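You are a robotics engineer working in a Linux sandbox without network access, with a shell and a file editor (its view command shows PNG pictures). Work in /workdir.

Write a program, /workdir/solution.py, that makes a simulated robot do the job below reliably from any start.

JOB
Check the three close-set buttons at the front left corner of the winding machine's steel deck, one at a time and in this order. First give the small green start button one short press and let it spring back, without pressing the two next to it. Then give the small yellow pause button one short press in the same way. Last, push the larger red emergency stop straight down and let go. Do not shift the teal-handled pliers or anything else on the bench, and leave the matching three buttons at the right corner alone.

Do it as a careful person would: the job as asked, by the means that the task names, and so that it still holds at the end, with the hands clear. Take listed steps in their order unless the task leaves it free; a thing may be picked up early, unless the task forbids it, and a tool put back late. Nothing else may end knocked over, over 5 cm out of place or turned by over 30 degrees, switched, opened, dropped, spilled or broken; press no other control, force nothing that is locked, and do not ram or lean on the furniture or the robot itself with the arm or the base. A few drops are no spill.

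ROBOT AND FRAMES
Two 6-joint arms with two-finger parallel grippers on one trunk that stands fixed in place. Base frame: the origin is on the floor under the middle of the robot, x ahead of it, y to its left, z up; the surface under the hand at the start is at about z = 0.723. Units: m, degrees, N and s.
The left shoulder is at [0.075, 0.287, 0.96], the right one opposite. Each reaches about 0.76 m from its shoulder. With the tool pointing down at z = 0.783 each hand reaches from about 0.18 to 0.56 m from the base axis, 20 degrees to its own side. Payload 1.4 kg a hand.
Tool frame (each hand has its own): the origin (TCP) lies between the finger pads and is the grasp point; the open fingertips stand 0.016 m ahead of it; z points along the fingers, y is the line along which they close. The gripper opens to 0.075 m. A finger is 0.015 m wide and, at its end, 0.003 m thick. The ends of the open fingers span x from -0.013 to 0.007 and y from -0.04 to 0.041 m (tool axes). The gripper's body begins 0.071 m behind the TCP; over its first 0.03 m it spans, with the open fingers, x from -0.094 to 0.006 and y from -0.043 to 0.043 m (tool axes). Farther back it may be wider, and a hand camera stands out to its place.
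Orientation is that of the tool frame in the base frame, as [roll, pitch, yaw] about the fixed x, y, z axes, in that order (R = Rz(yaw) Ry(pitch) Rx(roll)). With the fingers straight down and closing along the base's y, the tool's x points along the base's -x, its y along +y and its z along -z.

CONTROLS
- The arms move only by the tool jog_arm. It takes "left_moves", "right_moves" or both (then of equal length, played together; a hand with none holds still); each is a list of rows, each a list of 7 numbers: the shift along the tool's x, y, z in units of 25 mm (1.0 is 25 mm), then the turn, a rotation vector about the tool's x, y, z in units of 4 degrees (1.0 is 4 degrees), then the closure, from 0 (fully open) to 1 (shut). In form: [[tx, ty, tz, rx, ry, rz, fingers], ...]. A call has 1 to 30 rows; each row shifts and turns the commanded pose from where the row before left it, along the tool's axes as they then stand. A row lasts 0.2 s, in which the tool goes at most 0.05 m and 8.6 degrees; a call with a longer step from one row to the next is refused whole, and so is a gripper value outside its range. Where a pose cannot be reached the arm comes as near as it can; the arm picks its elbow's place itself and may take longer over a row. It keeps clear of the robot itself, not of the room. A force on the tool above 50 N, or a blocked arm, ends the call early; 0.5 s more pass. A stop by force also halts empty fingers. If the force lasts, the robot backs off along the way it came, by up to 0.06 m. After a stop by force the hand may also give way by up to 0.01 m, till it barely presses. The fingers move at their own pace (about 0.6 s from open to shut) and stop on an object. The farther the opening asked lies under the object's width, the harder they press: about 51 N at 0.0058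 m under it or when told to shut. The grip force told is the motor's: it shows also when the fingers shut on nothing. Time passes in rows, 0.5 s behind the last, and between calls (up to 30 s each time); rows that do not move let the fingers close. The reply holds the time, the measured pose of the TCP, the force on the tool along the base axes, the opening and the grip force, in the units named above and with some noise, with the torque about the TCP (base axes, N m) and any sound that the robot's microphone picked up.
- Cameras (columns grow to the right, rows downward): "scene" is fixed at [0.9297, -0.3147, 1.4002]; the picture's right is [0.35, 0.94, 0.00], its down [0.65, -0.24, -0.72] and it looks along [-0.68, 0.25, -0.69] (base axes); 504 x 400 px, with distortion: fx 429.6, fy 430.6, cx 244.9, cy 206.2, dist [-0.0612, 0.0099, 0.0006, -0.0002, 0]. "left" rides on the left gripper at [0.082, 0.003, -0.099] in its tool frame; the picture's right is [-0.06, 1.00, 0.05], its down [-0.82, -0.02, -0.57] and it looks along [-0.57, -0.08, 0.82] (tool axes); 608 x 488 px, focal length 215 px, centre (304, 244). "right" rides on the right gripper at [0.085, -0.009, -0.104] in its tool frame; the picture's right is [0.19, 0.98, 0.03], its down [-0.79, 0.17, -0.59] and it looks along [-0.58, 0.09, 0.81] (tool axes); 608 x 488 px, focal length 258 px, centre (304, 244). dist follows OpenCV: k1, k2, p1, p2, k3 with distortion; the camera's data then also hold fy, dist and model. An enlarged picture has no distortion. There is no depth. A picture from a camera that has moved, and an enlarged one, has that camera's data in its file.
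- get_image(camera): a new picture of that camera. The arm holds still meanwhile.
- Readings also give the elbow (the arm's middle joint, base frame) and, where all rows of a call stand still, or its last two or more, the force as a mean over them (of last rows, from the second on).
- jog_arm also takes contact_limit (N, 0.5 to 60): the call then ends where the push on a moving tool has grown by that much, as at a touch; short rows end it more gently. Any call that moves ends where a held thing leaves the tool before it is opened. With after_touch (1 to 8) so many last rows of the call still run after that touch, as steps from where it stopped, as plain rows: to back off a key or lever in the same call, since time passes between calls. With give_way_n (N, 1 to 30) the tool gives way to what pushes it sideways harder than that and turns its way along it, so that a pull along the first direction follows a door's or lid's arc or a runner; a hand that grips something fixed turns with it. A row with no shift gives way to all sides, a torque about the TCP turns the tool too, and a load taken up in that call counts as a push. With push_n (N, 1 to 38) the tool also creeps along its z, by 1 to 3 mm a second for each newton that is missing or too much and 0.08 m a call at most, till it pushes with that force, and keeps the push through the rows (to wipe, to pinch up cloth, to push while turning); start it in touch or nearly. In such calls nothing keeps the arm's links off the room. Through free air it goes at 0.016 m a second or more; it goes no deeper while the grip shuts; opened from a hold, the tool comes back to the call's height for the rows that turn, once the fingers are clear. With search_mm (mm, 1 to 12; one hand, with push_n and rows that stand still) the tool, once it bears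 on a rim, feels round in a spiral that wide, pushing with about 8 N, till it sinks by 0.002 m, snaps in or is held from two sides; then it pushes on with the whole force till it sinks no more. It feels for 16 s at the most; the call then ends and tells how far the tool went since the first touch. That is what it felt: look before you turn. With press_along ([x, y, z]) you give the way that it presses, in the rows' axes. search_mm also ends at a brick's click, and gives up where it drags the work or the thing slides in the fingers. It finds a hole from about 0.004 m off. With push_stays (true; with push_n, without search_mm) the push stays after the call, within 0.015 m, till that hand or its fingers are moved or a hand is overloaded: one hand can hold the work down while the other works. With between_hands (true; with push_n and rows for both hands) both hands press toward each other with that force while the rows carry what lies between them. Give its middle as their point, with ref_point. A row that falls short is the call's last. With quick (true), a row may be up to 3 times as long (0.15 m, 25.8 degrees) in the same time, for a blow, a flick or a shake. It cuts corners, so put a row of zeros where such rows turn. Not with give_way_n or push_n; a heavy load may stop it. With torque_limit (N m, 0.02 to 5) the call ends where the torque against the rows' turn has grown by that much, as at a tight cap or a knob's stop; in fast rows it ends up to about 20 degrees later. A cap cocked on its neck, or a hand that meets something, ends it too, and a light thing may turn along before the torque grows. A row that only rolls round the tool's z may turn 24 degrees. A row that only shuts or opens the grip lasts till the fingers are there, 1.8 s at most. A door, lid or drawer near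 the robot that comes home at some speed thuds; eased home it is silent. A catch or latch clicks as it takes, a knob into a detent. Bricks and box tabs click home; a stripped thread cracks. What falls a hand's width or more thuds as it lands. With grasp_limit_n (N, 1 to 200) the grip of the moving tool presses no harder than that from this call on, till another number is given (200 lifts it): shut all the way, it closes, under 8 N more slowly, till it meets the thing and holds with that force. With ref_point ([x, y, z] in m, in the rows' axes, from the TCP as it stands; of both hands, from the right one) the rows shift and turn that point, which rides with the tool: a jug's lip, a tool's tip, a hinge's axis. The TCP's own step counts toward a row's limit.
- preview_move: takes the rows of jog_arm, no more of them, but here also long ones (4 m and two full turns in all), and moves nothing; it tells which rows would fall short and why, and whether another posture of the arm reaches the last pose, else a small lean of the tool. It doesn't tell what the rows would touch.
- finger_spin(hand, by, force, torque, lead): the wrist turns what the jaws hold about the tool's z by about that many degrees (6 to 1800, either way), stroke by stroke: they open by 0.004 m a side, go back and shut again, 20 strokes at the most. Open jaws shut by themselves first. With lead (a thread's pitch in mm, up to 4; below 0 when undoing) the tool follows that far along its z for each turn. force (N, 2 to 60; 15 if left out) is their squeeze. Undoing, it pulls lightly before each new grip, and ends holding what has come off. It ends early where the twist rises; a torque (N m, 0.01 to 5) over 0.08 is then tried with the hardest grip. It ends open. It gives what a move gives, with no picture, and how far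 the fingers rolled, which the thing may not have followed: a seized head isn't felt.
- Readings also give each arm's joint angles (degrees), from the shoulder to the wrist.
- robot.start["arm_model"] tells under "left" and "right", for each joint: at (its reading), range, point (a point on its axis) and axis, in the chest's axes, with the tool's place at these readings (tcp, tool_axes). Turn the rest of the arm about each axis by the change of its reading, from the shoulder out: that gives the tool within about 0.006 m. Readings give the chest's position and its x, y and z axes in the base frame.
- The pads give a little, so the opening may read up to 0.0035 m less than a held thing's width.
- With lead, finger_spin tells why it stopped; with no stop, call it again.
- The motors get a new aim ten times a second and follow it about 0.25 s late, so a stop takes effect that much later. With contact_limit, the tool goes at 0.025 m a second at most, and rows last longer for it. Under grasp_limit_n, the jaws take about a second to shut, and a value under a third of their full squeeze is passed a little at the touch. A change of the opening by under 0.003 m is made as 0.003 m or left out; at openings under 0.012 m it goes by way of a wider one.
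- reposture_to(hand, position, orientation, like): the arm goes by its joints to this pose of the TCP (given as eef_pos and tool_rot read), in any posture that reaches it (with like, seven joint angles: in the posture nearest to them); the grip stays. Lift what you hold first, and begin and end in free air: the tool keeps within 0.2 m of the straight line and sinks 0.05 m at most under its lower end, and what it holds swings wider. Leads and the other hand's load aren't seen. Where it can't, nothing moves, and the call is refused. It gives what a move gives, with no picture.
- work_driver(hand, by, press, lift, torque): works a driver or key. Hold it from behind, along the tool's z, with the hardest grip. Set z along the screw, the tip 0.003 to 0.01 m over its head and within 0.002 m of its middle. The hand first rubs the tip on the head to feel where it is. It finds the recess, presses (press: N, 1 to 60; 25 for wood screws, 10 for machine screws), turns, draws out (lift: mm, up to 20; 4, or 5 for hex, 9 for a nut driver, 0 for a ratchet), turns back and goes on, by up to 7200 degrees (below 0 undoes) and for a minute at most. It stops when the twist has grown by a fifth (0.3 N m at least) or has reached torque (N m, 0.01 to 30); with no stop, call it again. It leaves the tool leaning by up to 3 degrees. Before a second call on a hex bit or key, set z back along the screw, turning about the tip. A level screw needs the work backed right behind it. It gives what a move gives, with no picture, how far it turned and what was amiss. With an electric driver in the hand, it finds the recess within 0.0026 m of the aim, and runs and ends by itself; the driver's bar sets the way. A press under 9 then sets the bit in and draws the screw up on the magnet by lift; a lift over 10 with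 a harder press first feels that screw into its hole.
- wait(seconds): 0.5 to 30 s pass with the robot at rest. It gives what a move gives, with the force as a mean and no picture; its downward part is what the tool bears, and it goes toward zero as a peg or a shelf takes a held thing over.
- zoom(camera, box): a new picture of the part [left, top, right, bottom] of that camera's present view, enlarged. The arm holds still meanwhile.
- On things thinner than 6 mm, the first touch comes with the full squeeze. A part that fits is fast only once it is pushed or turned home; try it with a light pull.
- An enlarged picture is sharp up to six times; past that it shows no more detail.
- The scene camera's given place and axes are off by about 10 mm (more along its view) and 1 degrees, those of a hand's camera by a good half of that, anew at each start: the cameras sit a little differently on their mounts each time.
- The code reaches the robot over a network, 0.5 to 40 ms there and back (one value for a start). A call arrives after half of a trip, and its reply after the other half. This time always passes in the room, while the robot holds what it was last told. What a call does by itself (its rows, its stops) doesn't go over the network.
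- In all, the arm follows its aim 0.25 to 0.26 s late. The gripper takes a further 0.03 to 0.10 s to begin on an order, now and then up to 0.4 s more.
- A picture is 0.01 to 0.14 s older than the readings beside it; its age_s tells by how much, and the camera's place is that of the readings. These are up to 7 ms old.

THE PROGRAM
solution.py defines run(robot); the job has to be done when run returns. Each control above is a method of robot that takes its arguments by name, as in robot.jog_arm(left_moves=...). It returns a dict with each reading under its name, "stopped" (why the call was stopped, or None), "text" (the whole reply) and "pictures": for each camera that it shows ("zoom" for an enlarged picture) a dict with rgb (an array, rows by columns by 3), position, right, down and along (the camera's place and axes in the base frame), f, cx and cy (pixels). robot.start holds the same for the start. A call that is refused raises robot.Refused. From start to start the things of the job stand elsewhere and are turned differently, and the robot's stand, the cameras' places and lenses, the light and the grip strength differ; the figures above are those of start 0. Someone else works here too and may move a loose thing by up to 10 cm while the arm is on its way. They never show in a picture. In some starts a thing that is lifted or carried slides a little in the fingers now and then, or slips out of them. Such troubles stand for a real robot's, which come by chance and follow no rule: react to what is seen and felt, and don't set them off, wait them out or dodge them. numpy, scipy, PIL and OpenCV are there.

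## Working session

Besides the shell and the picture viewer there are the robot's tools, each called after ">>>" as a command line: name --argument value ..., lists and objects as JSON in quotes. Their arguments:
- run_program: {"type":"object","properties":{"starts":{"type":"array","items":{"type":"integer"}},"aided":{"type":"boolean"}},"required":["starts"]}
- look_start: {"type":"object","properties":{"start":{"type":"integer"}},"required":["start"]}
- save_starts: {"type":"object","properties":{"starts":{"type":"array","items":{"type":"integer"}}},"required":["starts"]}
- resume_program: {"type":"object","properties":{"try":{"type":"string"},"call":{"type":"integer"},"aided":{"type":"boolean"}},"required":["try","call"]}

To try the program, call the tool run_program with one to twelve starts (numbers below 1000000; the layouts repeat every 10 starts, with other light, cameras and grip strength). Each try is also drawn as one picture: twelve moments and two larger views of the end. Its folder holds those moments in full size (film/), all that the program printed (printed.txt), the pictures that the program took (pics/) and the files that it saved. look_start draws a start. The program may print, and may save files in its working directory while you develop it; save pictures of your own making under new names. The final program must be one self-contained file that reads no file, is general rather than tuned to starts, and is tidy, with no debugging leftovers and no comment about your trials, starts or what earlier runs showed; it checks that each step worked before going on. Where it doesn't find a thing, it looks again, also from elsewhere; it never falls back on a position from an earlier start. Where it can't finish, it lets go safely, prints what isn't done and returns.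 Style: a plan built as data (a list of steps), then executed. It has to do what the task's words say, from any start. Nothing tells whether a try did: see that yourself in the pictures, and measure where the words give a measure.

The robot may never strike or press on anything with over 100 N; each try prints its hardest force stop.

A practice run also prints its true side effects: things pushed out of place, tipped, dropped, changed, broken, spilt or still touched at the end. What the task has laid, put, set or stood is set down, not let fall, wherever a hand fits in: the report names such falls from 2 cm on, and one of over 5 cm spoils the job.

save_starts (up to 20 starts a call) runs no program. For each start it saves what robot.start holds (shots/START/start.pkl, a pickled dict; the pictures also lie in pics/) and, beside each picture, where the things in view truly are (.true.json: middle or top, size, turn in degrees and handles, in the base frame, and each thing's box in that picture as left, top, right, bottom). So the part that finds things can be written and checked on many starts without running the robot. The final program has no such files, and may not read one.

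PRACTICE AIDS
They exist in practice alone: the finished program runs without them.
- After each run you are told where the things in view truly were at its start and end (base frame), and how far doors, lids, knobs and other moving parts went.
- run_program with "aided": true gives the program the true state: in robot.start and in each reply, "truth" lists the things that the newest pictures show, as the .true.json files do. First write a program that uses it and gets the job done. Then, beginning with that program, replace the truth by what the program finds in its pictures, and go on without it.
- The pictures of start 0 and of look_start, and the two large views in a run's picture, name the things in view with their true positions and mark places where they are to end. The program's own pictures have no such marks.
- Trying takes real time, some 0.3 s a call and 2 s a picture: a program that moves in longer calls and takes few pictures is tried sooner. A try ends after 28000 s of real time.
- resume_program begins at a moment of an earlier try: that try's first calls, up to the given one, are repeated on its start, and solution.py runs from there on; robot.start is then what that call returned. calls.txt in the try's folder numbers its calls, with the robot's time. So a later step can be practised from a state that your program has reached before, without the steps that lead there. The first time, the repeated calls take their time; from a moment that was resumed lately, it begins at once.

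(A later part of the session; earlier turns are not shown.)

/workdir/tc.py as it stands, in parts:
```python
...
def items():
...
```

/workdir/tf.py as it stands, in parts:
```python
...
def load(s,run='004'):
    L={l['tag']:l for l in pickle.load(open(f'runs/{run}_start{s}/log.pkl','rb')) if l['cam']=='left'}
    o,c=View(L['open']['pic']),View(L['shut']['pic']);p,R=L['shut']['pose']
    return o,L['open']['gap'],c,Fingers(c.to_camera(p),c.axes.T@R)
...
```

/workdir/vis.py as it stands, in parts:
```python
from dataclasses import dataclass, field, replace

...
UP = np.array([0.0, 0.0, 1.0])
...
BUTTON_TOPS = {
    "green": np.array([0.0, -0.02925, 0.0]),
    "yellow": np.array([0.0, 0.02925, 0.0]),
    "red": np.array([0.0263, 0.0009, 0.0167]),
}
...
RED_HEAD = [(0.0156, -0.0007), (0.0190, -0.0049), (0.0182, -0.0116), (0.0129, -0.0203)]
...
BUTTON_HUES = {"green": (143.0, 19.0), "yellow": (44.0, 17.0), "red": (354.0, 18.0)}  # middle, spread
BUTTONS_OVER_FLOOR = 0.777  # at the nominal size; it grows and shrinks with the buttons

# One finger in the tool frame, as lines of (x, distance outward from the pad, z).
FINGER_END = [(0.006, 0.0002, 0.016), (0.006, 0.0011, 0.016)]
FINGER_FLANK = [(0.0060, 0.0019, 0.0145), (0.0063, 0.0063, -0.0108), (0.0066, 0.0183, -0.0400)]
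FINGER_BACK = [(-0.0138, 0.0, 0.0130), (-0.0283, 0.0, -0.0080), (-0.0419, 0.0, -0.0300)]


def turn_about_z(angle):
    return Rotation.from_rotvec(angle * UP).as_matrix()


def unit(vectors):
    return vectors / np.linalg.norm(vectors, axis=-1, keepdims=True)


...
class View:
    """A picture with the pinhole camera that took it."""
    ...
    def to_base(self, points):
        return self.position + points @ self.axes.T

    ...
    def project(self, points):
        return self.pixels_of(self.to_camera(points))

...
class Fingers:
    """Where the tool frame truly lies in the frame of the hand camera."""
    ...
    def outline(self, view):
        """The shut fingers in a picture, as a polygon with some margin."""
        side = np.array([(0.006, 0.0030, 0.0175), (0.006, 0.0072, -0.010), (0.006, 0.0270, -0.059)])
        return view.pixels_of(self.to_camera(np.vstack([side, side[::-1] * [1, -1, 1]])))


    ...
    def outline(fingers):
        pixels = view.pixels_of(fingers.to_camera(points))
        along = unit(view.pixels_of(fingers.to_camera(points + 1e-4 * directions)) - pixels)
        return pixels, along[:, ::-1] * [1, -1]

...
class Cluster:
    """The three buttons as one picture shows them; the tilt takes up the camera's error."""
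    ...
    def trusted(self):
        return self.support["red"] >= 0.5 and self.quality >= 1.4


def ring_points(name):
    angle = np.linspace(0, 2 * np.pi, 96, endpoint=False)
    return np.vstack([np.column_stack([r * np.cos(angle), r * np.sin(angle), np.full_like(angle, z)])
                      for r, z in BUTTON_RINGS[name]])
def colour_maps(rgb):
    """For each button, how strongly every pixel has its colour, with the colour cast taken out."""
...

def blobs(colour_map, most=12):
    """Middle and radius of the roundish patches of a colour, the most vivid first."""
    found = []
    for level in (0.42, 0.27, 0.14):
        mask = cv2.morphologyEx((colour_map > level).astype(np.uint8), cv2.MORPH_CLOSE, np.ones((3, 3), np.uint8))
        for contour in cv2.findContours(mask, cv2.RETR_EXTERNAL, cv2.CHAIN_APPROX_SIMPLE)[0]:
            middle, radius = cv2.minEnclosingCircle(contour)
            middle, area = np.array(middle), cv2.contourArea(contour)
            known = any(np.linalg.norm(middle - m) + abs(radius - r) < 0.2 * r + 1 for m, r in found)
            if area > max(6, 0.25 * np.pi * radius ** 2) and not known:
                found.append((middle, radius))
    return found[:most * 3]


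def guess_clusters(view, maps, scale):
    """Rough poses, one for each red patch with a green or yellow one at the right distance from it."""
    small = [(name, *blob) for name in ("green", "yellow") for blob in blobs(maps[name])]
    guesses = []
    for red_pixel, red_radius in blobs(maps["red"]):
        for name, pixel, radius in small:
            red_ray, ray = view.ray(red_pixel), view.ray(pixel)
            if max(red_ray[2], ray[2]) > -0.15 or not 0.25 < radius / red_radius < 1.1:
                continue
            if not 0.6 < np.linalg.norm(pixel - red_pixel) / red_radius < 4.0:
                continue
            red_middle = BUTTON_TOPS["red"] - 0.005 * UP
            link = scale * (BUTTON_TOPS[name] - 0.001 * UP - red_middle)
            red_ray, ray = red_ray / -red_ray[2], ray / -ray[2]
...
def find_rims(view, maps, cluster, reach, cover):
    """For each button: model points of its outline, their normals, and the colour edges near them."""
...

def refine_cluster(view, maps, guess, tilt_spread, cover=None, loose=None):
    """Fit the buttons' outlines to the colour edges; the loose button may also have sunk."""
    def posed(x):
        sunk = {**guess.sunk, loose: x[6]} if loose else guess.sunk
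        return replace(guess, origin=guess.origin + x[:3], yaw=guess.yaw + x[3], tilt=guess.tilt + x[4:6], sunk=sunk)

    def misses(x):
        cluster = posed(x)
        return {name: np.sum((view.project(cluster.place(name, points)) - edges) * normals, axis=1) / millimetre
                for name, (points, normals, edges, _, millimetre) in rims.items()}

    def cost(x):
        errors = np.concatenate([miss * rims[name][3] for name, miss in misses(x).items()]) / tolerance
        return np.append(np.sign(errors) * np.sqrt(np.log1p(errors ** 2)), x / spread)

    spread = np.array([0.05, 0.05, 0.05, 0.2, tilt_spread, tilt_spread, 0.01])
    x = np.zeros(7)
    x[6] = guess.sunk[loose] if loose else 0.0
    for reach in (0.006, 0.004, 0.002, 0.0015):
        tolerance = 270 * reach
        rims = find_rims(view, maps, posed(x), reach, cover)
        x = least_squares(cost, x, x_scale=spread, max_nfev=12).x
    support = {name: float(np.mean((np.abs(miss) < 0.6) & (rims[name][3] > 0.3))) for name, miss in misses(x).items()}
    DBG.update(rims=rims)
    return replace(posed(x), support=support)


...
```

View /workdir/pics/a.png

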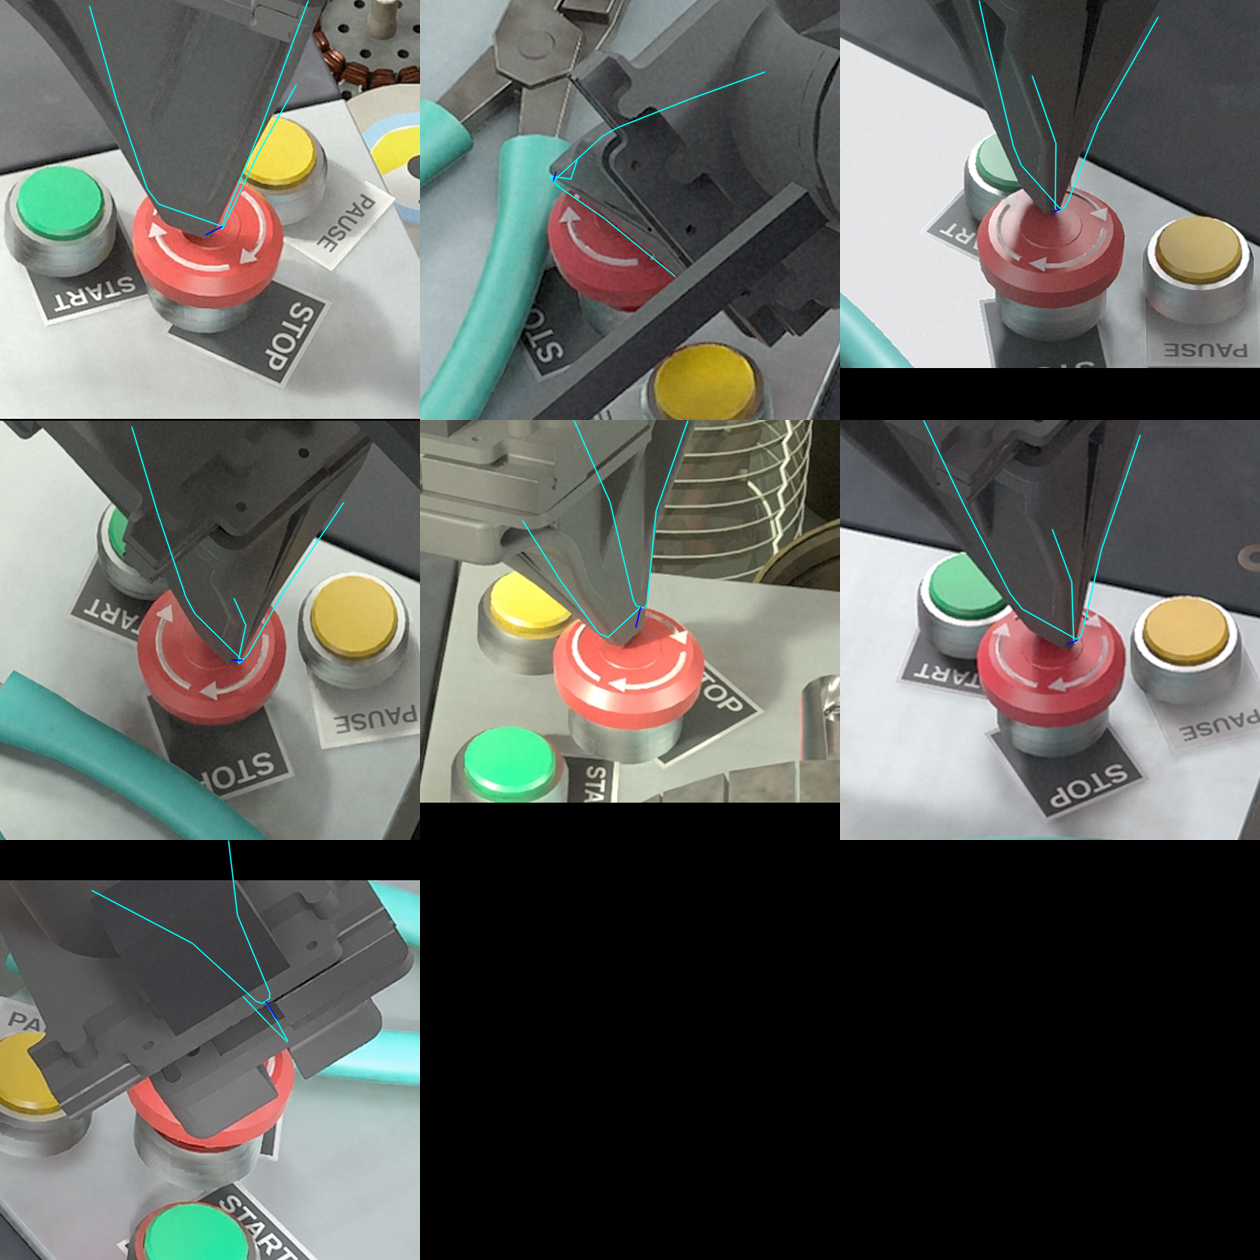

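```bash
cd /workdir && python3 - <<'E'
src=open('vis.py').read()
src='\n'.join(l for l in src.split('\n') if 'DBG' not in l)
head='''"""Check the three buttons at the front left corner of the winding machine's deck.

The left hand gives the green and the yellow button one short press each with its shut fingers and
then pushes the red emergency stop down. It aims by its own camera, which sees the fingertip and
the buttons in the same picture.
"""
'''
src=head+src
# tracking and fresh search
a=src.index('def refine_cluster');src=src[:a]
src=src.replace('''def blobs(colour_map, most=12):''','''def blobs(colour_map):''').replace("    return found[:most * 3]","    return found")
src=src.replace('''for blob in blobs(maps[name])]''','''for blob in blobs(maps[name])[:36]]''').replace('''in blobs(maps["red"]):
        for name''','''in blobs(maps["red"])[:36]:
        for name''')
src=src.replace('''FINGER_BACK = [(-0.0138, 0.0, 0.0130), (-0.0283, 0.0, -0.0080), (-0.0419, 0.0, -0.0300)]
''','''FINGER_BACK = [(-0.0138, 0.0, 0.0130), (-0.0283, 0.0, -0.0080), (-0.0419, 0.0, -0.0300)]
FINGERTIP = np.array([0.004, 0.0, 0.018])  # the corner of the shut fingers that presses

# Where the fingertip lands on each button: outward along the arm and to its left. On the red head
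# the finger's drag must not turn it clockwise, which would release it.
AIM = {"green": (0.0, 0.001), "yellow": (0.0, 0.001), "red": (0.001, -0.002)}
JOINT_STIFFNESS = np.array([80.0, 80.0, 80.0, 10.0, 10.0, 10.0])  # N m per radian
HOVER_HEIGHT = 0.005  # over a button, before it is pressed
TRAVEL_HEIGHT = 0.045  # over the red head, between buttons
''')
src+='''def refine_cluster(view, maps, guess, yaw_spread, tilt_spread, cover=None, loose=None):
    """Fit the buttons' outlines to the colour edges; the loose button may also have sunk."""
    def posed(x):
        sunk = {**guess.sunk, loose: guess.sunk[loose] + x[6]} if loose else guess.sunk
        return replace(guess, origin=guess.origin + x[:3], yaw=guess.yaw + x[3], tilt=guess.tilt + x[4:6], sunk=sunk)

    def misses(x):
        cluster = posed(x)
        return {name: np.sum((view.project(cluster.place(name, points)) - edges) * normals, axis=1) / millimetre
                for name, (points, normals, edges, _, millimetre) in rims.items()}

    def cost(x):
        errors = np.concatenate([miss * rims[name][3] for name, miss in misses(x).items()]) / tolerance
        return np.append(np.sign(errors) * np.sqrt(np.log1p(errors ** 2)), x / spread)

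    spread = np.array([0.05, 0.05, 0.05, yaw_spread, tilt_spread, tilt_spread, 0.01])
    x = np.zeros(7)
    for reach in (0.006, 0.004, 0.002, 0.0015):
        tolerance = 270 * reach
        rims = find_rims(view, maps, posed(x), reach, cover)
        x = least_squares(cost, x, x_scale=spread, max_nfev=12).x
    support = {name: float(np.mean((np.abs(miss) < 0.6) & (rims[name][3] > 0.3))) for name, miss in misses(x).items()}
    return replace(posed(x), support=support)


def best_fit(fits):
    """The first clear one of these fits, else the best that can be trusted, else None."""
    trusted = []
    for fit in fits:
        if fit.trusted:
            trusted.append(fit)
            if fit.clear:
                break
    return max(trusted, key=lambda fit: fit.quality, default=None)


def find_cluster(view, scale, tilt_spread, cover=None):
    """The left three buttons in a picture, or None."""
    maps = colour_maps(view.rgb)
    return best_fit(refine_cluster(view, maps, guess, 0.2, tilt_spread, cover)
                    for guess in guess_clusters(view, maps, scale)[:4])


def follow_cluster(view, known, cover, loose=None):
    """The buttons in a picture taken near the one that showed them last, or None."""
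    maps = colour_maps(view.rgb)

    def guesses():
        yield known
        for guess in guess_clusters(view, maps, known.scale)[:3]:
            yield replace(known, origin=known.origin + guess.place("red") - known.place("red"))

    fits = (refine_cluster(view, maps, guess, 0.01, 0.01, cover, loose) for guess in guesses())
    return best_fit(fit for fit in fits if np.linalg.norm(fit.origin - known.origin) < 0.02)


def likely_spots(view):
    """Boxes around the red patches of a whole picture, first those with green and yellow beside them."""
    maps = colour_maps(view.rgb)
    rows, columns = np.indices(maps["red"].shape)
    spots = []
    for pixel, radius in blobs(maps["red"]):
        ray = view.ray(pixel)
        if ray[2] > -0.1:
            continue
        depths = (view.position[2] - BUTTONS_OVER_FLOOR * SCALES) / -ray[2]
        least, most = view.f * RED_HEAD[1][0] / np.maximum(depths, 0.05)
        if 0.5 * least < radius < 1.8 * most + 1:
            near = np.hypot(columns - pixel[0], rows - pixel[1]) < 3 * radius
            shown = [np.sort(colour[near])[-max(2, int(0.2 * radius ** 2))] for colour in maps.values()]
            spots.append((np.prod(np.minimum(shown, 0.45) + 0.04), pixel, max(radius, least)))
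    taken, boxes = [], []
    for _, pixel, radius in sorted(spots, key=lambda spot: -spot[0]):
        if all(np.linalg.norm(pixel - other) > radius for other in taken):
            size = view.size * np.clip(7.5 * radius / view.size[1], 1 / 6, 0.5)
            corner = np.clip(pixel - size / 2, 0, view.size - size)
            taken.append(pixel)
            boxes.append([*corner, *(corner + size)])
    return boxes


# ---------------------------------------------------------------- moving an arm

class Unfinished(Exception):
    """A step did not work."""


class Kinematics:
    """The chain of one arm's turning joints, in the base frame."""

    def __init__(self, start, side):
        model = start["arm_model"][side]
        chest_axes, chest = np.array(start["chest axes"]), np.array(start["chest position"])
        self.turning = np.linalg.norm(model["axis"], axis=1) > 0.5
        self.rest = np.array(model["at"])[self.turning]
        self.low, self.high = np.array(model["range"])[self.turning].T
        self.points = chest + np.array(model["point"])[self.turning] @ chest_axes
        self.axes = unit(np.array(model["axis"])[self.turning] @ chest_axes)
        self.tcp = chest + np.array(model["tcp"]) @ chest_axes
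        self.tool_axes = Rotation.from_matrix((np.array(model["tool_axes"]) @ chest_axes).T).as_matrix()

    def forward(self, angles):
        """The tool's position and axes, and a point and the axis of each joint."""
        turn, shift, points, axes = np.eye(3), np.zeros(3), [], []
        joint_turns = Rotation.from_rotvec(self.axes * np.radians(angles - self.rest)[:, None]).as_matrix()
        for point, axis, joint_turn in zip(self.points, self.axes, joint_turns):
            points.append(turn @ point + shift)
            axes.append(turn @ axis)
            shift, turn = shift + turn @ (point - joint_turn @ point), turn @ joint_turn
        return turn @ self.tcp + shift, turn @ self.tool_axes, np.array(points), np.array(axes)

    def reaches_easily(self, position, axes):
        """Whether the tool gets to this pose with a bent elbow and no joint near its end."""
        def miss(angles):
            at, at_axes, _, _ = self.forward(angles)
            return np.append(at - position, 0.2 * Rotation.from_matrix(at_axes @ axes.T).as_rotvec()) * 1000

        low, high = self.low + 8, self.high - 8
        fit = least_squares(miss, np.clip(self.rest, low + 1, high - 1), bounds=(low, high), max_nfev=25)
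        shoulder, elbow, wrist = self.forward(fit.x)[2][1:4]
        bend = np.degrees(np.arccos(np.clip(unit(elbow - shoulder) @ unit(wrist - elbow), -1, 1)))
        return np.linalg.norm(fit.fun) < 0.5 and bend > 34


class Arm:
    """One arm, with the pose that it was last told to take."""

    def __init__(self, robot, side):
        self.robot, self.side, self.reading = robot, side, robot.start
        self.kinematics = Kinematics(robot.start, side)
        self.position, self.axes = self.measured_pose()
        self.closure = 0.0

    def read(self, name):
        return np.array(self.reading[f"{self.side}_{name}"], float)

    def measured_pose(self):
        return self.read("eef_pos"), Rotation.from_euler("xyz", self.read("tool_rot"), degrees=True).as_matrix()

    def measured_tip(self):
        position, axes = self.measured_pose()
        return position + axes @ FINGERTIP

    def pose_at(self, tip, axes=None):
        axes = self.axes if axes is None else axes
        return tip - axes @ FINGERTIP, axes

    def shifted(self, shift):
        return self.position + shift, self.axes

    def pressing(self, touch, force):
        """The pose to command so that the soft joints, held at the touch, press down with this force."""
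        angles = self.read("joint angles")[self.kinematics.turning]
        position, axes, joint_points, joint_axes = self.kinematics.forward(angles)
        push = force * (0.4 * axes[:, 2] * [1, 1, 0] - UP)  # a little along the fingers, to spare the wrist
        torques = np.cross(joint_axes, position + axes @ FINGERTIP - joint_points) @ push
        bent_position, bent_axes, _, _ = self.kinematics.forward(angles + np.degrees(torques / JOINT_STIFFNESS))
        return touch[0] + bent_position - position, bent_axes @ axes.T @ touch[1]

    def play(self, poses, step=0.048, rest=0):
        """Go through the poses in one call, at most a step in a row; tell why it stopped, if it did."""
        rows, position, axes = [], self.position, self.axes
        for goal, goal_axes in poses:
            turn = Rotation.from_matrix(axes.T @ goal_axes).as_rotvec()
            count = int(max(np.linalg.norm(goal - position) / step, np.degrees(np.linalg.norm(turn)) / 8.3)) + 1
            shift = (goal - position) / count
            for _ in range(count):
                rows.append(np.r_[axes.T @ shift / 0.025, np.degrees(turn / count) / 4, self.closure].tolist())
                position, axes = position + shift, axes @ Rotation.from_rotvec(turn / count).as_matrix()
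        rows += [[0.0] * 6 + [self.closure]] * rest
        self.reading = self.robot.jog_arm(**{f"{self.side}_moves": rows})
        self.position, self.axes = self.measured_pose() if self.reading["stopped"] else (position, axes)
        return self.reading["stopped"]

    def move(self, *poses, step=0.03, rest=1):
        """A move through free air."""
        stopped = self.play(poses, step, rest)
        if stopped:
            raise Unfinished(f"the {self.side} arm met something: {stopped}")
        if np.linalg.norm(self.read("eef_pos") - self.position) > 0.05:
            raise Unfinished(f"the {self.side} arm did not get where it was sent")

    def set_fingers(self, closure):
        self.closure = closure
        for _ in range(3):
            self.move(rest=4)
            gap = float(self.read("finger_gap"))
            if gap < 0.002 if closure else gap > 0.07:
                return gap
        raise Unfinished(f"the {self.side} fingers do not move as told")

    def heard_click(self):
        return any(line.startswith("heard") and "click" in line for line in self.reading["text"].splitlines())


# ---------------------------------------------------------------- the job

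class Job:
    """The steps of the job, and what they have found out so far."""

    def __init__(self, robot):
        self.robot = robot
        self.left, self.right = Arm(robot, "left"), Arm(robot, "right")
        self.cluster = None  # the buttons, as last seen
        self.view = None  # the last picture of the left hand's camera
        self.fingers = None
        self.heading = None  # outward along the left arm, to its left, up
        self.size_clues = []

    # Looking

    def enlarge(self, camera, box):
        return View(self.robot.zoom(camera=camera, box=[int(edge) for edge in box])["pictures"]["zoom"])

    def look_past_fingers(self):
        size = View(self.robot.start["pictures"]["left"]).size
        self.view = self.enlarge("left", [*(size / 4), *(size * 3 / 4)])
        return self.view

    def adopt(self, view, cluster):
        """Take a sighting for true; a picture leaves the size open, the height over the floor settles it."""
        way = (cluster.origin - view.position) / cluster.scale
        self.size_clues.append((BUTTONS_OVER_FLOOR - way[2], view.position[2]))
        nominal, actual = np.array(self.size_clues).T
        scale = nominal @ actual / (nominal @ nominal)
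        self.cluster = replace(cluster, origin=view.position + scale * way, scale=scale)

    def search(self):
        """Look for the buttons with every camera; tell whether they were found."""
        sightings = []
        for camera, tilt_spread in (("scene", 0.02), ("left", 0.07), ("right", 0.07)):
            for box in likely_spots(View(self.robot.get_image(camera=camera)["pictures"][camera]))[:5]:
                view = self.enlarge(camera, box)
                cluster = find_cluster(view, 1.0, tilt_spread)
                if cluster is None or min(cluster.support.values()) < 0.25:
                    continue
                scale = view.position[2] / (BUTTONS_OVER_FLOOR + view.position[2] - cluster.origin[2])
                if SCALES[0] < scale < SCALES[1]:
                    if cluster.clear:
                        self.adopt(view, cluster)
                        return True
                    sightings.append((view, cluster))
        if sightings:
            self.adopt(*max(sightings, key=lambda sighting: sighting[1].quality))
        return bool(sightings)

    def sight_afresh(self):
        """Find the buttons in the hand camera, near where another camera saw them."""
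        view = self.look_past_fingers()
        cluster = find_cluster(view, self.cluster.scale, 0.07, self.fingers.outline(view))
        found = cluster is not None and np.linalg.norm(cluster.origin - self.cluster.origin) < 0.09
        if found:
            self.adopt(view, cluster)
        return found

    def sight_again(self, loose=None):
        view = self.look_past_fingers()
        cluster = follow_cluster(view, self.cluster, self.fingers.outline(view), loose)
        self.cluster = cluster or self.cluster
        return cluster is not None

    def look_around(self, sight):
        """Look from where the hand is, then from other places over the buttons, till they are seen."""
        if sight():
            return
        for shift in ((0.0, -0.02, 0.02), (-0.04, 0.0, 0.03), (0.02, 0.03, 0.05), (-0.03, -0.04, 0.05)):
            self.left.move(self.left.pose_at(self.over("red") + self.heading @ shift), rest=2)
            if sight():
                return
        raise Unfinished("the hand camera does not show the buttons")

    # Places

    def aim(self, name):
        return self.cluster.place(name) + self.heading @ [*AIM[name], 0.0]

    def over(self, name):
        return np.append(self.aim(name)[:2], self.cluster.place("red")[2] + TRAVEL_HEIGHT)

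    def waiting_place(self):
        return self.cluster.place("green") + [-0.08, 0.12, 0.16]

    def tip_offset(self, name):
        """From the aim on a button to the fingertip, as the last picture has it."""
        tip = self.view.to_base(self.fingers.to_camera(FINGERTIP))
        return turn_about_z(self.cluster.yaw) @ self.cluster.axes.T @ (tip - self.aim(name))

    def working_axes(self):
        """The most upright tool that reaches all three buttons, its camera out to the arm's free side."""
        for lean in range(0, 62, 2):
            turn = Rotation.from_euler("YXZ", [-lean, -13, -85], degrees=True).as_matrix()
            axes = self.heading @ turn @ np.diag([-1.0, 1.0, -1.0])
            places = [place(name) for name in ("red", "green", "yellow") for place in (self.aim, self.over)]
            if all(self.left.kinematics.reaches_easily(*self.left.pose_at(place, axes)) for place in places):
                return axes
        raise Unfinished("the buttons are out of the left arm's reach")

    # Parts of a press

    def home_in(self, name):
        """Bring the fingertip just over a button; give the pose to command for touching it."""
        arm = self.left
        top = arm.measured_tip() - self.tip_offset(name)
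        above = np.append(top[:2], self.over(name)[2])
        arm.move(*(arm.pose_at(place) for place in (above, top + 0.03 * UP, top + 0.022 * UP, top + 0.017 * UP)))
        missed = 0
        for attempt in range(12):
            missed = 0 if self.sight_again() else missed + 1
            offset = self.tip_offset(name)
            aside, height = np.linalg.norm(offset[:2]), offset[2]
            if aside < min(0.002 + 0.0004 * attempt, 0.0045) and height < HOVER_HEIGHT + 0.003:
                return arm.shifted(-(max(height, 0.0) + 0.002) * UP)
            wanted = HOVER_HEIGHT + 0.5 * max(aside - 0.004, 0.0)
            arm.move(arm.shifted(wanted * UP - offset), step=0.006)
        raise Unfinished(f"the fingertip does not settle over the {name} button")

    def lifted(self, name):
        return self.left.pose_at(self.over(name))

    def sunk(self, name):
        """With the finger lifted, see how far a button stands below its rest."""
        self.look_around(lambda: self.sight_again(loose=name))
        return self.cluster.sunk[name]

    # Steps

    def find_buttons(self):
        views = (None, [(0.30, 0.30, 1.02), (0.30, -0.30, 1.02)], [(0.38, 0.12, 1.02), (0.26, -0.34, 1.02)])
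        for places in views:
            if places:
                for arm, place in zip((self.left, self.right), places):
                    leaning = Rotation.from_euler("y", 160, degrees=True).as_matrix()
                    arm.move(arm.pose_at(np.append(arm.measured_tip()[:2], place[2]), leaning),
                             arm.pose_at(np.array(place), leaning), rest=2)
            if self.search():
                outward = self.cluster.origin - self.left.kinematics.points[0]
                self.heading = turn_about_z(np.arctan2(outward[1], outward[0]))
                return
        raise Unfinished("no camera shows the three buttons")

    def make_room(self):
        room = self.cluster.origin[1] - self.right.position[1]
        if room < 0.22:
            self.right.move(self.right.shifted([0.0, room - 0.23, 0.0]), rest=0)

    def bring_hand(self):
        arm, axes = self.left, self.working_axes()
        rise = max(self.cluster.origin[2] + 0.12 - arm.measured_tip()[2], 0.0)
        arm.move(arm.shifted(rise * UP), rest=0)
        arm.move(arm.pose_at(self.waiting_place(), axes), rest=0)

    def learn_fingertip(self):
        """Watch the fingers shut in front of the bright deck."""
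        arm, fits = self.left, []
        view = self.look_past_fingers()
        to_camera = view.position - arm.measured_tip()
        for behind in ((0.02, 0.0, 0.0), (0.05, 0.02, 0.0), (0.0, 0.03, 0.0)):
            arm.move(arm.pose_at(self.cluster.place("red") + behind + 0.08 * to_camera / to_camera[2]), rest=0)
            gap, open_view = arm.set_fingers(0.0), self.look_past_fingers()
            _, view = arm.set_fingers(1.0), self.look_past_fingers()
            position, axes = arm.measured_pose()
            fits.append(fit_fingers(open_view, gap, view, Fingers(view.to_camera(position), view.axes.T @ axes)))
            if fits[-1].support >= 0.6:
                break
        self.fingers = max(fits, key=lambda fit: fit.support)
        if self.fingers.support < 0.4:
            raise Unfinished("the hand camera does not show the fingers clearly")

    def look_closely(self):
        self.left.move(self.left.pose_at(self.over("green") + 0.015 * UP), rest=2)
        self.look_around(self.sight_afresh)

    def short_press(self, name):
        arm = self.left
        for force in (18.0, 26.0):
            touch, away = self.home_in(name), self.lifted(name)
            stroke = [arm.pressing(touch, share * force) for share in (0.0, 0.15, 0.45, 0.75, 1.0, 1.0, 0.5, 0.0)]
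            stopped = arm.play(stroke + [away], rest=1)
            clicked = arm.heard_click()
            if stopped:
                arm.move(away)
            if self.sunk(name) > 0.002:
                raise Unfinished(f"the {name} button has not sprung back")
            self.cluster = replace(self.cluster, sunk={**self.cluster.sunk, name: 0.0})
            if clicked:
                return
        raise Unfinished(f"the {name} button did not click")

    def push_down(self, name):
        arm = self.left
        for _ in range(3):
            touch, away = self.home_in(name), self.lifted(name)
            ramp = [arm.pressing(touch, force) for force in np.arange(0.0, 40.0, 3.0)]
            level = 4
            stopped = arm.play(ramp[:level + 1])
            while not stopped and level + 1 < len(ramp):
                clicked, level = arm.heard_click(), level + 1
                stopped = arm.play([ramp[level]], step=0.01)
                if clicked:
                    break
            if stopped or arm.play(ramp[:level:2][::-1] + [away], rest=1):
                arm.move(away)
            if self.sunk(name) > 0.002:
                return
        raise Unfinished(f"the {name} button does not stay down")

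    def withdraw(self):
        self.left.move(self.left.pose_at(self.waiting_place()))

    def let_go(self):
        """Take the left hand straight up, away from whatever it is near."""
        if self.cluster is not None:
            position, axes = self.left.measured_pose()
            rise = max(self.cluster.origin[2] + 0.12 - position[2], 0.0)
            self.left.play([(position, axes), (position + rise * UP, axes)])


PLAN = [
    ("find the three buttons at the left corner", Job.find_buttons),
    ("move the right hand out of the way", Job.make_room),
    ("bring the left hand to the buttons", Job.bring_hand),
    ("find the fingertip in the hand camera", Job.learn_fingertip),
    ("find the buttons in the hand camera", Job.look_closely),
    ("give the green start button one short press", Job.short_press, "green"),
    ("give the yellow pause button one short press", Job.short_press, "yellow"),
    ("push the red emergency stop down and let go", Job.push_down, "red"),
    ("take the hand clear", Job.withdraw),
]


def run(robot):
    job = Job(robot)
    for number, (title, action, *arguments) in enumerate(PLAN):
        try:
            action(job, *arguments)
        except (Unfinished, robot.Refused) as trouble:
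            print(f"Stopped: {trouble}.")
            print("Not done: " + "; ".join(step[0] for step in PLAN[number:]) + ".")
            with suppress(robot.Refused):
                job.let_go()
            return
    print("Done.")
'''
src=src.replace("from dataclasses import","from contextlib import suppress\nfrom dataclasses import")
src=src.replace('''it grows and shrinks with the buttons
''','''it grows and shrinks with the buttons
SCALES = np.array([0.86, 1.14])  # the least and the most that is believable, against the nominal size
''')
src=src.replace('''self.quality >= 1.4
''','''self.quality >= 1.4

    @property
    def clear(self):
        return self.quality >= 2.1
''')
open('main.py','w').write(src)
open('dbg.py','w').write('''

import pickle as _pk, time as _tm
np.set_printoptions(precision=1, suppress=True, linewidth=200)
_LOG, _OUT = [], []
def _p(*a): _OUT.append(' '.join(str(x) for x in a))
_play = Arm.play
def _play2(self, poses, *a, **k):
    t0 = self.reading['time']
    r = _play(self, poses, *a, **k)
    extra = [l[:150] for l in self.reading['text'].split('\\n') if not l.startswith(('time', 'left_', 'right_', 'chest', 'left joints', 'right joints'))]
    _p(f"  play {self.side} n={len(poses)} t={self.reading['time']} tip", self.measured_tip() * 1000, 'lag', (self.measured_tip() - self.position - self.axes @ FINGERTIP) * 1000, 'F', self.read('wrist_force'), extra or '',
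       [t['now'] for t in self.reading.get('truth', []) if t['name'].startswith('left') and 'now' in t] or '')
    return r
Arm.play = _play2
_enl = Job.enlarge
def _enl2(self, cam, box):
    v = _enl(self, cam, box); _LOG.append(dict(cam=cam, view=v.__dict__)); return v
Job.enlarge = _enl2
def _show(self, tag, ok):
    c = self.cluster
    if c is None: return _p(tag, ok)
    _LOG[-1].update(tag=tag, ok=ok, cluster=dict(c.__dict__), fingers=self.fingers and dict(self.fingers.__dict__))
    off = ''
    if self.fingers is not None:
        n = min(BUTTON_TOPS, key=lambda n: np.linalg.norm(self.tip_offset(n)[:2])); off = f"{n} {self.heading.T @ self.tip_offset(n) * 1000}"
    _p(tag, ok, 'o', c.origin * 1000, f'yaw {np.degrees(c.yaw):.1f} s {c.scale:.3f} tilt', np.degrees(c.tilt), 'sup', [round(v, 2) for v in c.support.values()], 'sunk', np.array(list(c.sunk.values())) * 1000, off)
def _wrap(name):
    f = getattr(Job, name)
    def g(self, *a, **k):
        ok = f(self, *a, **k); _show(self, name, ok); return ok
    setattr(Job, name, g)
for _n in ('search', 'sight_afresh', 'sight_again'): _wrap(_n)
_ff = fit_fingers
def fit_fingers(o, g, s, told):
    F = _ff(o, g, s, told); _p('fingers', (F.origin - told.origin) * 1000, round(F.support, 2)); return F
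_wa = Job.working_axes
def _wa2(self):
    t = _tm.process_time(); a = _wa(self); z = self.heading.T @ a[:, 2]; _p('lean', round(np.degrees(np.arctan2(z[0], -z[2]))), 'cpu', round(_tm.process_time() - t, 1)); return a
Job.working_axes = _wa2
def _step(title, action):
    def g(job, *a):
        _p('==', title); action(job, *a)
    return g
PLAN = [(t, _step(t, a), *r) for t, a, *r in PLAN]
_run = run
def run(robot):
    try: _run(robot)
    finally:
        open('dbg.txt', 'w').write('\\n'.join(_OUT) + '\\n'); _pk.dump(_LOG, open('log.pkl', 'wb'))
''')
E
cat main.py dbg.py > solution.py && python3 -c "
import solution as S, pickle, numpy as np, json, time
class R: pass
for s in (0,1,2,6,7,9):
    r=R();r.start=pickle.load(open(f'shots/{s}/start.pkl','rb'));j=S.Job(r)
    T={t['name']:np.array(t['centre']) for t in json.load(open(f'shots/{s}/pics/000_scene.true.json'))['things'] if 'centre' in t}
    j.cluster=S.Cluster((T['left start button']+T['left pause button'])/2+[0,0,.007],0,1.)
    o=j.cluster.origin-j.left.kinematics.points[0];j.heading=S.turn_about_z(np.arctan2(o[1],o[0]));j.working_axes();print(s,S._OUT[-1],j.cluster.origin*1000,j.right.position*1000)
"
```

```text
0 lean 16 cpu 0.1 [465.  -71.5 739. ] [ 330.8 -215.4  982.9]
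1 lean 48 cpu 0.4 [645.  -8. 837.] [ 306.6 -299.9  884.5]
2 lean 2 cpu 0.1 [436.  -10.5 720. ] [ 288.1 -167.8  993.2]
6 lean 30 cpu 0.2 [557.5  -4.5 831. ] [ 396.9 -299.4  884.1]
7 lean 40 cpu 0.3 [602.5 -12.  842. ] [ 397.1 -300.8  884.1]
9 lean 14 cpu 0.1 [472.5 -47.  718. ] [ 366. -209.  961.]
```

>>> run_program --starts '[0,11,2]'

```text
start 0: the program ran to its end; ended at 41 s after 39 calls; force stops 0; side effects: none; picture: runs/006_start0/film.png
truly, at the start (base frame, m): left start button middle [0.463, -0.099, 0.732], slid to -0.0 (shut 0.0, open 0.004); left pause button middle [0.467, -0.044, 0.732], slid to -0.0 (shut 0.0, open 0.004); left emergency stop middle [0.49, -0.073, 0.741], slid to -0.0 (shut 0.0, open 0.005); cutting pliers middle [0.556, -0.1, 0.728], turned -130.0 degrees; wound stator middle [0.523, -0.261, 0.858], turned 127.0 degrees; grey spool stand middle [0.523, -0.287, 0.77], turned -95.0 degrees; copper wire reel middle [0.308, -0.464, 0.776], turned 123.0 degrees; left emergency stop head middle [0.49, -0.073, 0.746], turned to -0.0 degrees (shut 0.0, open 45.0); small green screwdriver middle [0.419, -0.43, 0.782], turned -14.0 degrees; cutting pliers handle middle [0.572, -0.114, 0.728], turned to -0.0 degrees (shut 0.0, open -28.0); orange wedge dish middle [0.51, -0.438, 0.728], turned -95.0 degrees; slot liner middle [0.675, -0.408, 0.916], turned -81.0 degrees; long hex key middle [0.414, -0.528, 0.725], turned -152.0 degrees; slot liner middle [0.699, -0.404, 0.916], turned -75.0 degrees; slot liner middle [0.674, -0.452, 0.916], turned -99.0 degrees; short hex key middle [0.502, -0.504, 0.724], turned 169.0 degrees
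truly, at the end (base frame, m): left start button middle [0.463, -0.099, 0.732], slid to -0.0 (shut 0.0, open 0.004); left pause button middle [0.467, -0.044, 0.732], slid to -0.0 (shut 0.0, open 0.004); left emergency stop middle [0.49, -0.073, 0.737], slid to 0.0046 (shut 0.0, open 0.005); cutting pliers middle [0.556, -0.1, 0.728], turned -130.0 degrees; left emergency stop head middle [0.49, -0.073, 0.741], turned to -0.0 degrees (shut 0.0, open 45.0); wound stator middle [0.523, -0.261, 0.858], turned 127.0 degrees; copper wire reel middle [0.308, -0.464, 0.776], turned 123.0 degrees; small green screwdriver middle [0.419, -0.43, 0.782], turned -14.0 degrees; grey spool stand middle [0.523, -0.287, 0.77], turned -95.0 degrees; cutting pliers handle middle [0.572, -0.114, 0.728], turned to -0.0 degrees (shut 0.0, open -28.0); long hex key middle [0.414, -0.528, 0.725], turned -152.0 degrees; orange wedge dish middle [0.51, -0.438, 0.728], turned -95.0 degrees; right start button middle [0.421, -0.553, 0.732], slid to -0.0 (shut 0.0, open 0.004); short hex key middle [0.502, -0.504, 0.724], turned 169.0 degrees; slot liner middle [0.675, -0.408, 0.916], turned -81.0 degrees; right emergency stop head middle [0.443, -0.582, 0.746], turned to -0.0 degrees (shut 0.0, open 45.0)
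truly, parts that move: left start button slides from 0 (shut) to 4 (open) mm: -0 at the start, -0 to -0 on the way, -0 at the end; left pause button slides from 0 (shut) to 4 (open) mm: -0 at the start, -0 to -0 on the way, -0 at the end; left emergency stop slides from 0 (shut) to 5 (open) mm: -0 at the start, -0 to 4.6 on the way, 4.6 at the end; left emergency stop head turns from 0 (shut) to 45 (open) degrees: -0 at the start, -0 to -0 on the way, -0 at the end; cutting pliers handle turns from 0 (shut) to -28 (open) degrees: -0 at the start, -0 to -0 on the way, -0 at the end; right start button slides from 0 (shut) to 4 (open) mm: -0 at the start, -0 to -0 on the way, -0 at the end; right emergency stop head turns from 0 (shut) to 45 (open) degrees: -0 at the start, -0 to -0 on the way, -0 at the end; right emergency stop slides from 0 (shut) to 5 (open) mm: -0 at the start, -0 to -0 on the way, -0 at the end
Done.

start 11: the program ran to its end; ended at 46 s after 46 calls; force stops 1, the hardest at 50 N; side effects: none; picture: runs/006_start11/film.png
truly, at the start (base frame, m): left start button middle [0.649, -0.039, 0.83], slid to -0.0 (shut 0.0, open 0.004); left pause button middle [0.641, 0.023, 0.83], slid to -0.0 (shut 0.0, open 0.004); left emergency stop middle [0.673, -0.003, 0.84], slid to -0.0 (shut 0.0, open 0.005); cutting pliers middle [0.717, 0.0, 0.825], turned -86.0 degrees; dark paint tin middle [0.577, -0.251, 0.926], turned -97.0 degrees; insulation sheet middle [0.565, -0.26, 1.037], its own corners [[0.483, -0.211, 1.033], [0.537, -0.351, 1.034], [0.647, -0.309, 1.034], [0.593, -0.169, 1.036]], 100% lying open; paint tin lid middle [0.577, -0.251, 1.035], turned -97.0 degrees; left emergency stop head middle [0.673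, -0.003, 0.845], turned to -0.0 degrees (shut 0.0, open 45.0)
truly, at the end (base frame, m): left start button middle [0.649, -0.039, 0.83], slid to -0.0 (shut 0.0, open 0.004); left pause button middle [0.641, 0.023, 0.83], slid to -0.0 (shut 0.0, open 0.004); left emergency stop middle [0.673, -0.003, 0.835], slid to 0.0052 (shut 0.0, open 0.005); cutting pliers middle [0.717, 0.0, 0.825], turned -86.0 degrees; left emergency stop head middle [0.673, -0.003, 0.84], turned to -0.0 degrees (shut 0.0, open 45.0); cutting pliers handle middle [0.74, 0.001, 0.825], turned to -0.0 degrees (shut 0.0, open -28.0); dark paint tin middle [0.577, -0.251, 0.926], turned -97.0 degrees; insulation sheet middle [0.565, -0.26, 1.037], its own corners [[0.483, -0.211, 1.033], [0.537, -0.351, 1.034], [0.647, -0.309, 1.034], [0.593, -0.169, 1.036]], 100% lying open; paint tin lid middle [0.577, -0.251, 1.035], turned -97.0 degrees; wound stator middle [0.751, -0.203, 0.971], turned 137.0 degrees; grey spool stand middle [0.756, -0.232, 0.873], turned -84.0 degrees; small green screwdriver middle [0.647, -0.408, 0.828], turned 119.0 degrees; left wire guide carriage middle [0.938, -0.124, 0.884], slid to 0.0 (shut 0.0, open 0.032)
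truly, parts that move: left start button slides from 0 (shut) to 4 (open) mm: -0 at the start, -0 to -0 on the way, -0 at the end; left pause button slides from 0 (shut) to 4 (open) mm: -0 at the start, -0 to -0 on the way, -0 at the end; left emergency stop slides from 0 (shut) to 5 (open) mm: -0 at the start, -0 to 5.2 on the way, 5.2 at the end; left emergency stop head turns from 0 (shut) to 45 (open) degrees: -0 at the start, -0 to -0 on the way, -0 at the end; cutting pliers handle turns from 0 (shut) to -28 (open) degrees: -0 at the start, -0 to -0 on the way, -0 at the end; left wire guide carriage slides from 0 (shut) to 32 (open) mm: 0 at the start, 0 to 0 on the way, 0 at the end; left chuck turns from 0 (shut) to 360 (open) degrees: -0 at the start, -0 to 21.9 on the way, 21.9 at the end; left chuck screw turns from 0 (shut) to 360 (open) degrees: 0 at the start, 0 to 0 on the way, 0 at the end
Done.

start 2: the program ran to its end; ended at 38 s after 39 calls; force stops 0; side effects: none; picture: runs/006_start2/film.png
truly, at the start (base frame, m): left start button middle [0.433, -0.038, 0.713], slid to -0.0 (shut 0.0, open 0.004); left pause button middle [0.439, 0.017, 0.713], slid to -0.0 (shut 0.0, open 0.004); left emergency stop middle [0.461, -0.012, 0.722], slid to -0.0 (shut 0.0, open 0.005); cutting pliers middle [0.53, -0.04, 0.709], turned 77.0 degrees; wound stator middle [0.488, -0.197, 0.835], turned 125.0 degrees; grey spool stand middle [0.487, -0.222, 0.75], turned -96.0 degrees; left emergency stop head middle [0.461, -0.012, 0.726], turned to -0.0 degrees (shut 0.0, open 45.0); small green screwdriver middle [0.369, -0.373, 0.711], turned 46.0 degrees; cutting pliers handle middle [0.51, -0.035, 0.708], turned to -0.0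 degrees (shut 0.0, open -28.0); orange wedge dish middle [0.47, -0.37, 0.709], turned -96.0 degrees; long hex key middle [0.412, -0.452, 0.706], turned 165.0 degrees; short hex key middle [0.461, -0.434, 0.705], turned 168.0 degrees; right start button middle [0.38, -0.48, 0.713], slid to -0.0 (shut 0.0, open 0.004); slot liner clump middle [0.655, -0.372, 0.875], turned -93.0 degrees; slot liner middle [0.653, -0.39, 0.893], turned -102.0 degrees; slot liner middle [0.679, -0.345, 0.893], turned -93.0 degrees
truly, at the end (base frame, m): left start button middle [0.433, -0.038, 0.713], slid to -0.0 (shut 0.0, open 0.004); left pause button middle [0.439, 0.017, 0.713], slid to -0.0 (shut 0.0, open 0.004); left emergency stop middle [0.461, -0.012, 0.717], slid to 0.0045 (shut 0.0, open 0.005); cutting pliers middle [0.53, -0.04, 0.709], turned 77.0 degrees; left emergency stop head middle [0.461, -0.012, 0.721], turned to -0.0 degrees (shut 0.0, open 45.0); wound stator middle [0.488, -0.197, 0.835], turned 125.0 degrees; cutting pliers handle middle [0.51, -0.035, 0.708], turned to -0.0 degrees (shut 0.0, open -28.0); grey spool stand middle [0.487, -0.222, 0.75], turned -96.0 degrees; small green screwdriver middle [0.369, -0.373, 0.711], turned 46.0 degrees; orange wedge dish middle [0.47, -0.37, 0.709], turned -96.0 degrees; long hex key middle [0.412, -0.452, 0.706], turned 165.0 degrees; right start button middle [0.38, -0.48, 0.713], slid to -0.0 (shut 0.0, open 0.004); short hex key middle [0.461, -0.434, 0.705], turned 168.0 degrees; right emergency stop head middle [0.401, -0.509, 0.726], turned to -0.0 degrees (shut 0.0, open 45.0); rusty wound stator middle [0.462, -0.481, 0.76], turned -165.0 degrees; right emergency stop middle [0.401, -0.509, 0.722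], slid to -0.0 (shut 0.0, open 0.005)
truly, parts that move: left start button slides from 0 (shut) to 4 (open) mm: -0 at the start, -0 to -0 on the way, -0 at the end; left pause button slides from 0 (shut) to 4 (open) mm: -0 at the start, -0 to -0 on the way, -0 at the end; left emergency stop slides from 0 (shut) to 5 (open) mm: -0 at the start, -0 to 4.5 on the way, 4.5 at the end; left emergency stop head turns from 0 (shut) to 45 (open) degrees: -0 at the start, -0 to -0 on the way, -0 at the end; cutting pliers handle turns from 0 (shut) to -28 (open) degrees: -0 at the start, -0 to -0 on the way, -0 at the end; right start button slides from 0 (shut) to 4 (open) mm: -0 at the start, -0 to -0 on the way, -0 at the end; right emergency stop head turns from 0 (shut) to 45 (open) degrees: -0 at the start, -0 to -0 on the way, -0 at the end; right emergency stop slides from 0 (shut) to 5 (open) mm: -0 at the start, -0 to -0 on the way, -0 at the end
Done.
```

```bash
cd /workdir && cat runs/006_start11/dbg.txt | sed 's/play left//; s/sight_again/S/; s/  */ /g' | cut -c1-200
```

```text
== find the three buttons at the left corner
search True o [636.9 -24. 840.2] yaw 7.4 s 1.081 tilt [0.8 0.3] sup [1.0, 1.0, 0.97] sunk [0. 0. 0.] 
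== move the right hand out of the way
== bring the left hand to the buttons
lean 48 cpu 0.4
 n=1 t=1.9 tip [392.9 302.4 956.2] lag [-1.2 0.9 -4. ] F [-1.9 0.1 -3.1] 
 n=1 t=5.6 tip [ 557.3 68. 1000.4] lag [-3.7 3.4 0.6] F [-8.2 3.7 -3.7] 
== find the fingertip in the hand camera
 n=1 t=7.1 tip [663.9 139.9 943. ] lag [-0.1 2.8 4.7] F [-12.1 1.2 -2.1] 
 n=0 t=8.4 tip [663.9 139.9 943.2] lag [-0.1 2.8 4.9] F [-6.1 0.3 -1.7] 
 n=0 t=10.1 tip [664.5 138.6 944.5] lag [0.6 1.5 6.2] F [-2.2 0.3 0.9] 
fingers [-0.8 -3.4 5.3] 0.74
== find the buttons in the hand camera
 n=1 t=12.9 tip [639.5 -52.7 925.1] lag [-2. 1.8 6.9] F [-6.8 4.2 -0.7] 
sight_afresh False o [636.9 -24. 840.2] yaw 7.4 s 1.081 tilt [0.8 0.3] sup [1.0, 1.0, 0.97] sunk [0. 0. 0.] green [ 0.2 -0.8 80.9]
 n=1 t=14.1 tip [652.7 -39.6 928.9] lag [-2.4 -0.3 5.7] F [-7.6 3.5 -2.1] 
sight_afresh False o [636.9 -24. 840.2] yaw 7.4 s 1.081 tilt [0.8 0.3] sup [1.0, 1.0, 0.97] sunk [0. 0. 0.] green [ 5. 17.2 84.3]
 n=1 t=15.7 tip [628. -2.9 921.4] lag [ -2.1 -0.6 -11.8] F [ 6.7 -4.2 -0.1] 
sight_afresh False o [636.9 -24. 840.2] yaw 7.4 s 1.081 tilt [0.8 0.3] sup [1.0, 1.0, 0.97] sunk [0. 0. 0.] yellow [ 3.2 -13.6 76.2]
 n=1 t=16.9 tip [688.9 -6.5 950.9] lag [-8.2 -1. -2.3] F [-6.5 2.9 -0.6] ['left hand out of reach, approached as far as the arm can: row 3 (row 3: the arm is stretched; short by 0.004 m and 0.0 degree
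sight_afresh True o [654.6 -28.3 845. ] yaw 5.9 s 1.083 tilt [-1. -1.8] sup [0.82, 1.0, 0.8] sunk [0. 0. 0.] red [ 2.4 18.4 82.3]
== give the green start button one short press
 n=4 t=18.9 tip [650.1 -53. 871.2] lag [-3.4 0.7 3.7] F [-3.3 1.9 -0.2] 
S False o [654.6 -28.3 845. ] yaw 5.9 s 1.083 tilt [-1. -1.8] sup [0.82, 1.0, 0.8] sunk [0. 0. 0.] green [-6.2 -1.1 20.9]
 n=1 t=20.5 tip [655.7 -56.2 857.3] lag [-3.7 -0.5 4.5] F [-7.1 4.5 0.9] 
S True o [647.4 -20.2 835.4] yaw 6.6 s 1.083 tilt [-1. -0.8] sup [0.78, 0.8, 0.6] sunk [0. 0. 0.] green [10.3 -4.8 16.1]
 n=1 t=21.9 tip [652.8 -52.3 845.6] lag [-0. -5.8 0.2] F [ 6.8 -4.1 1. ] 
S True o [648.2 -18. 836.7] yaw 7.1 s 1.083 tilt [-0.6 -0.8] sup [0.62, 0.95, 0.55] sunk [0. 0. 0.] green [ 5.6 -5.2 3.9]
 n=1 t=23.2 tip [649.3 -45.3 845.9] lag [-1.2 -6.1 -2.4] F [ 6.9 -4.1 -0.4] 
S True o [648. -17.7 837.5] yaw 7.1 s 1.083 tilt [-0.6 -0.7] sup [0.57, 0.95, 0.6] sunk [0. 0. 0.] green [-0.6 -1.3 3.5]
 n=9 t=26.8 tip [646.9 -45.1 884.6] lag [ -5.5 3.1 -16.3] F [ 3.6 -0.9 -1.9] ['heard: click'] 
S True o [646.4 -23. 837.7] yaw 6.7 s 1.083 tilt [-0.7 -0.6] sup [1.0, 0.65, 0.5] sunk [-0. 0. 0.] green [-3.3 3. 41.7]
== give the yellow pause button one short press
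 n=4 t=28.8 tip [638.4 14.1 866.9] lag [-2.5 0.5 7.1] F [ 3. -2. 1.2] 
S True o [647.6 -19.2 837.4] yaw 6.1 s 1.083 tilt [-1. -1.3] sup [0.25, 0.97, 0.72] sunk [0. 0. 0.] yellow [-1.8 -4.4 25.5]
 n=1 t=30.5 tip [642.2 16.4 847.5] lag [-2.4 -0.1 7.7] F [-0.3 0.7 1.5] 
S True o [647.5 -16.9 837.7] yaw 6.3 s 1.083 tilt [-1. -1.6] sup [0.33, 0.82, 0.75] sunk [0. 0. 0.] yellow [ 1.3 -2.5 5.5]
 n=1 t=31.7 tip [641.9 19. 844.9] lag [-2.8 -0.4 5.6] F [ 0.3 -1.6 1.5] 
S True o [647.4 -16.2 838. ] yaw 6.5 s 1.083 tilt [-0.9 -1.7] sup [0.3, 0.72, 0.72] sunk [0. 0. 0.] yellow [ 0.2 -0.8 3. ]
 n=9 t=35.4 tip [640.2 17.1 887.8] lag [ -4.1 0.9 -14. ] F [-1. 1.3 -2. ] ['heard: click'] 
S True o [647. -22.1 837.9] yaw 6.3 s 1.083 tilt [-1.2 -1.9] sup [0.68, 1.0, 0.85] sunk [ 0. -0.2 0. ] yellow [-1.5 1.9 45.8]
== push the red emergency stop down and let go
 n=4 t=37.2 tip [669. -14.4 886.4] lag [-2.6 1.4 9.6] F [-1.6 1.3 0.8] 
S True o [647.1 -22.1 836.1] yaw 6.1 s 1.083 tilt [-1.1 -1.3] sup [0.75, 0.97, 0.9] sunk [0. 0. 0.] red [-3.3 -0.2 27. ]
 n=1 t=38.8 tip [672.9 -16. 863. ] lag [-1.8 1.2 8.3] F [-6.6 3.9 0.6] 
S True o [646.6 -21. 836. ] yaw 6.1 s 1.083 tilt [-1.3 -1.2] sup [0.6, 0.78, 0.85] sunk [0. 0. 0.] red [ 0.8 -0.4 3.8]
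 n=5 t=40.4 tip [672.8 -19.2 856.1] lag [ 63.3 -23.3 120.1] F [-3.6 4.3 14.1] 
 n=1 t=41.7 tip [672.2 -19.1 851.5] lag [ 82.1 -30.4 139.9] F [-3.1 3.2 16. ] 
 n=1 t=42.6 tip [678. -19.6 861.6] lag [ 0. -0. -0.] F [-0.2 0.6 2.2] ['heard: click', 'stops so far: 1, the hardest at 50 N', 'stopped in row 2 (left hand): the force on the tool passed its limit at 
 n=1 t=43.7 tip [670.6 -17.2 890.9] lag [-3.8 1.7 -8.7] F [-10. 4.6 -1.3] ['stops so far: 1, the hardest at 50 N'] 
S True o [646.6 -22.6 835.6] yaw 6.0 s 1.083 tilt [-1.3 -0.8] sup [0.95, 1.0, 0.6] sunk [0. 0. 4.4] red [-1.1 -1.4 36.8]
== take the hand clear
 n=1 t=45.7 tip [572.3 64.6 986.6] lag [ 2.3 -1.3 -9.8] F [ 5.8 -1.5 0.7] ['stops so far: 1, the hardest at 50 N'] 
```

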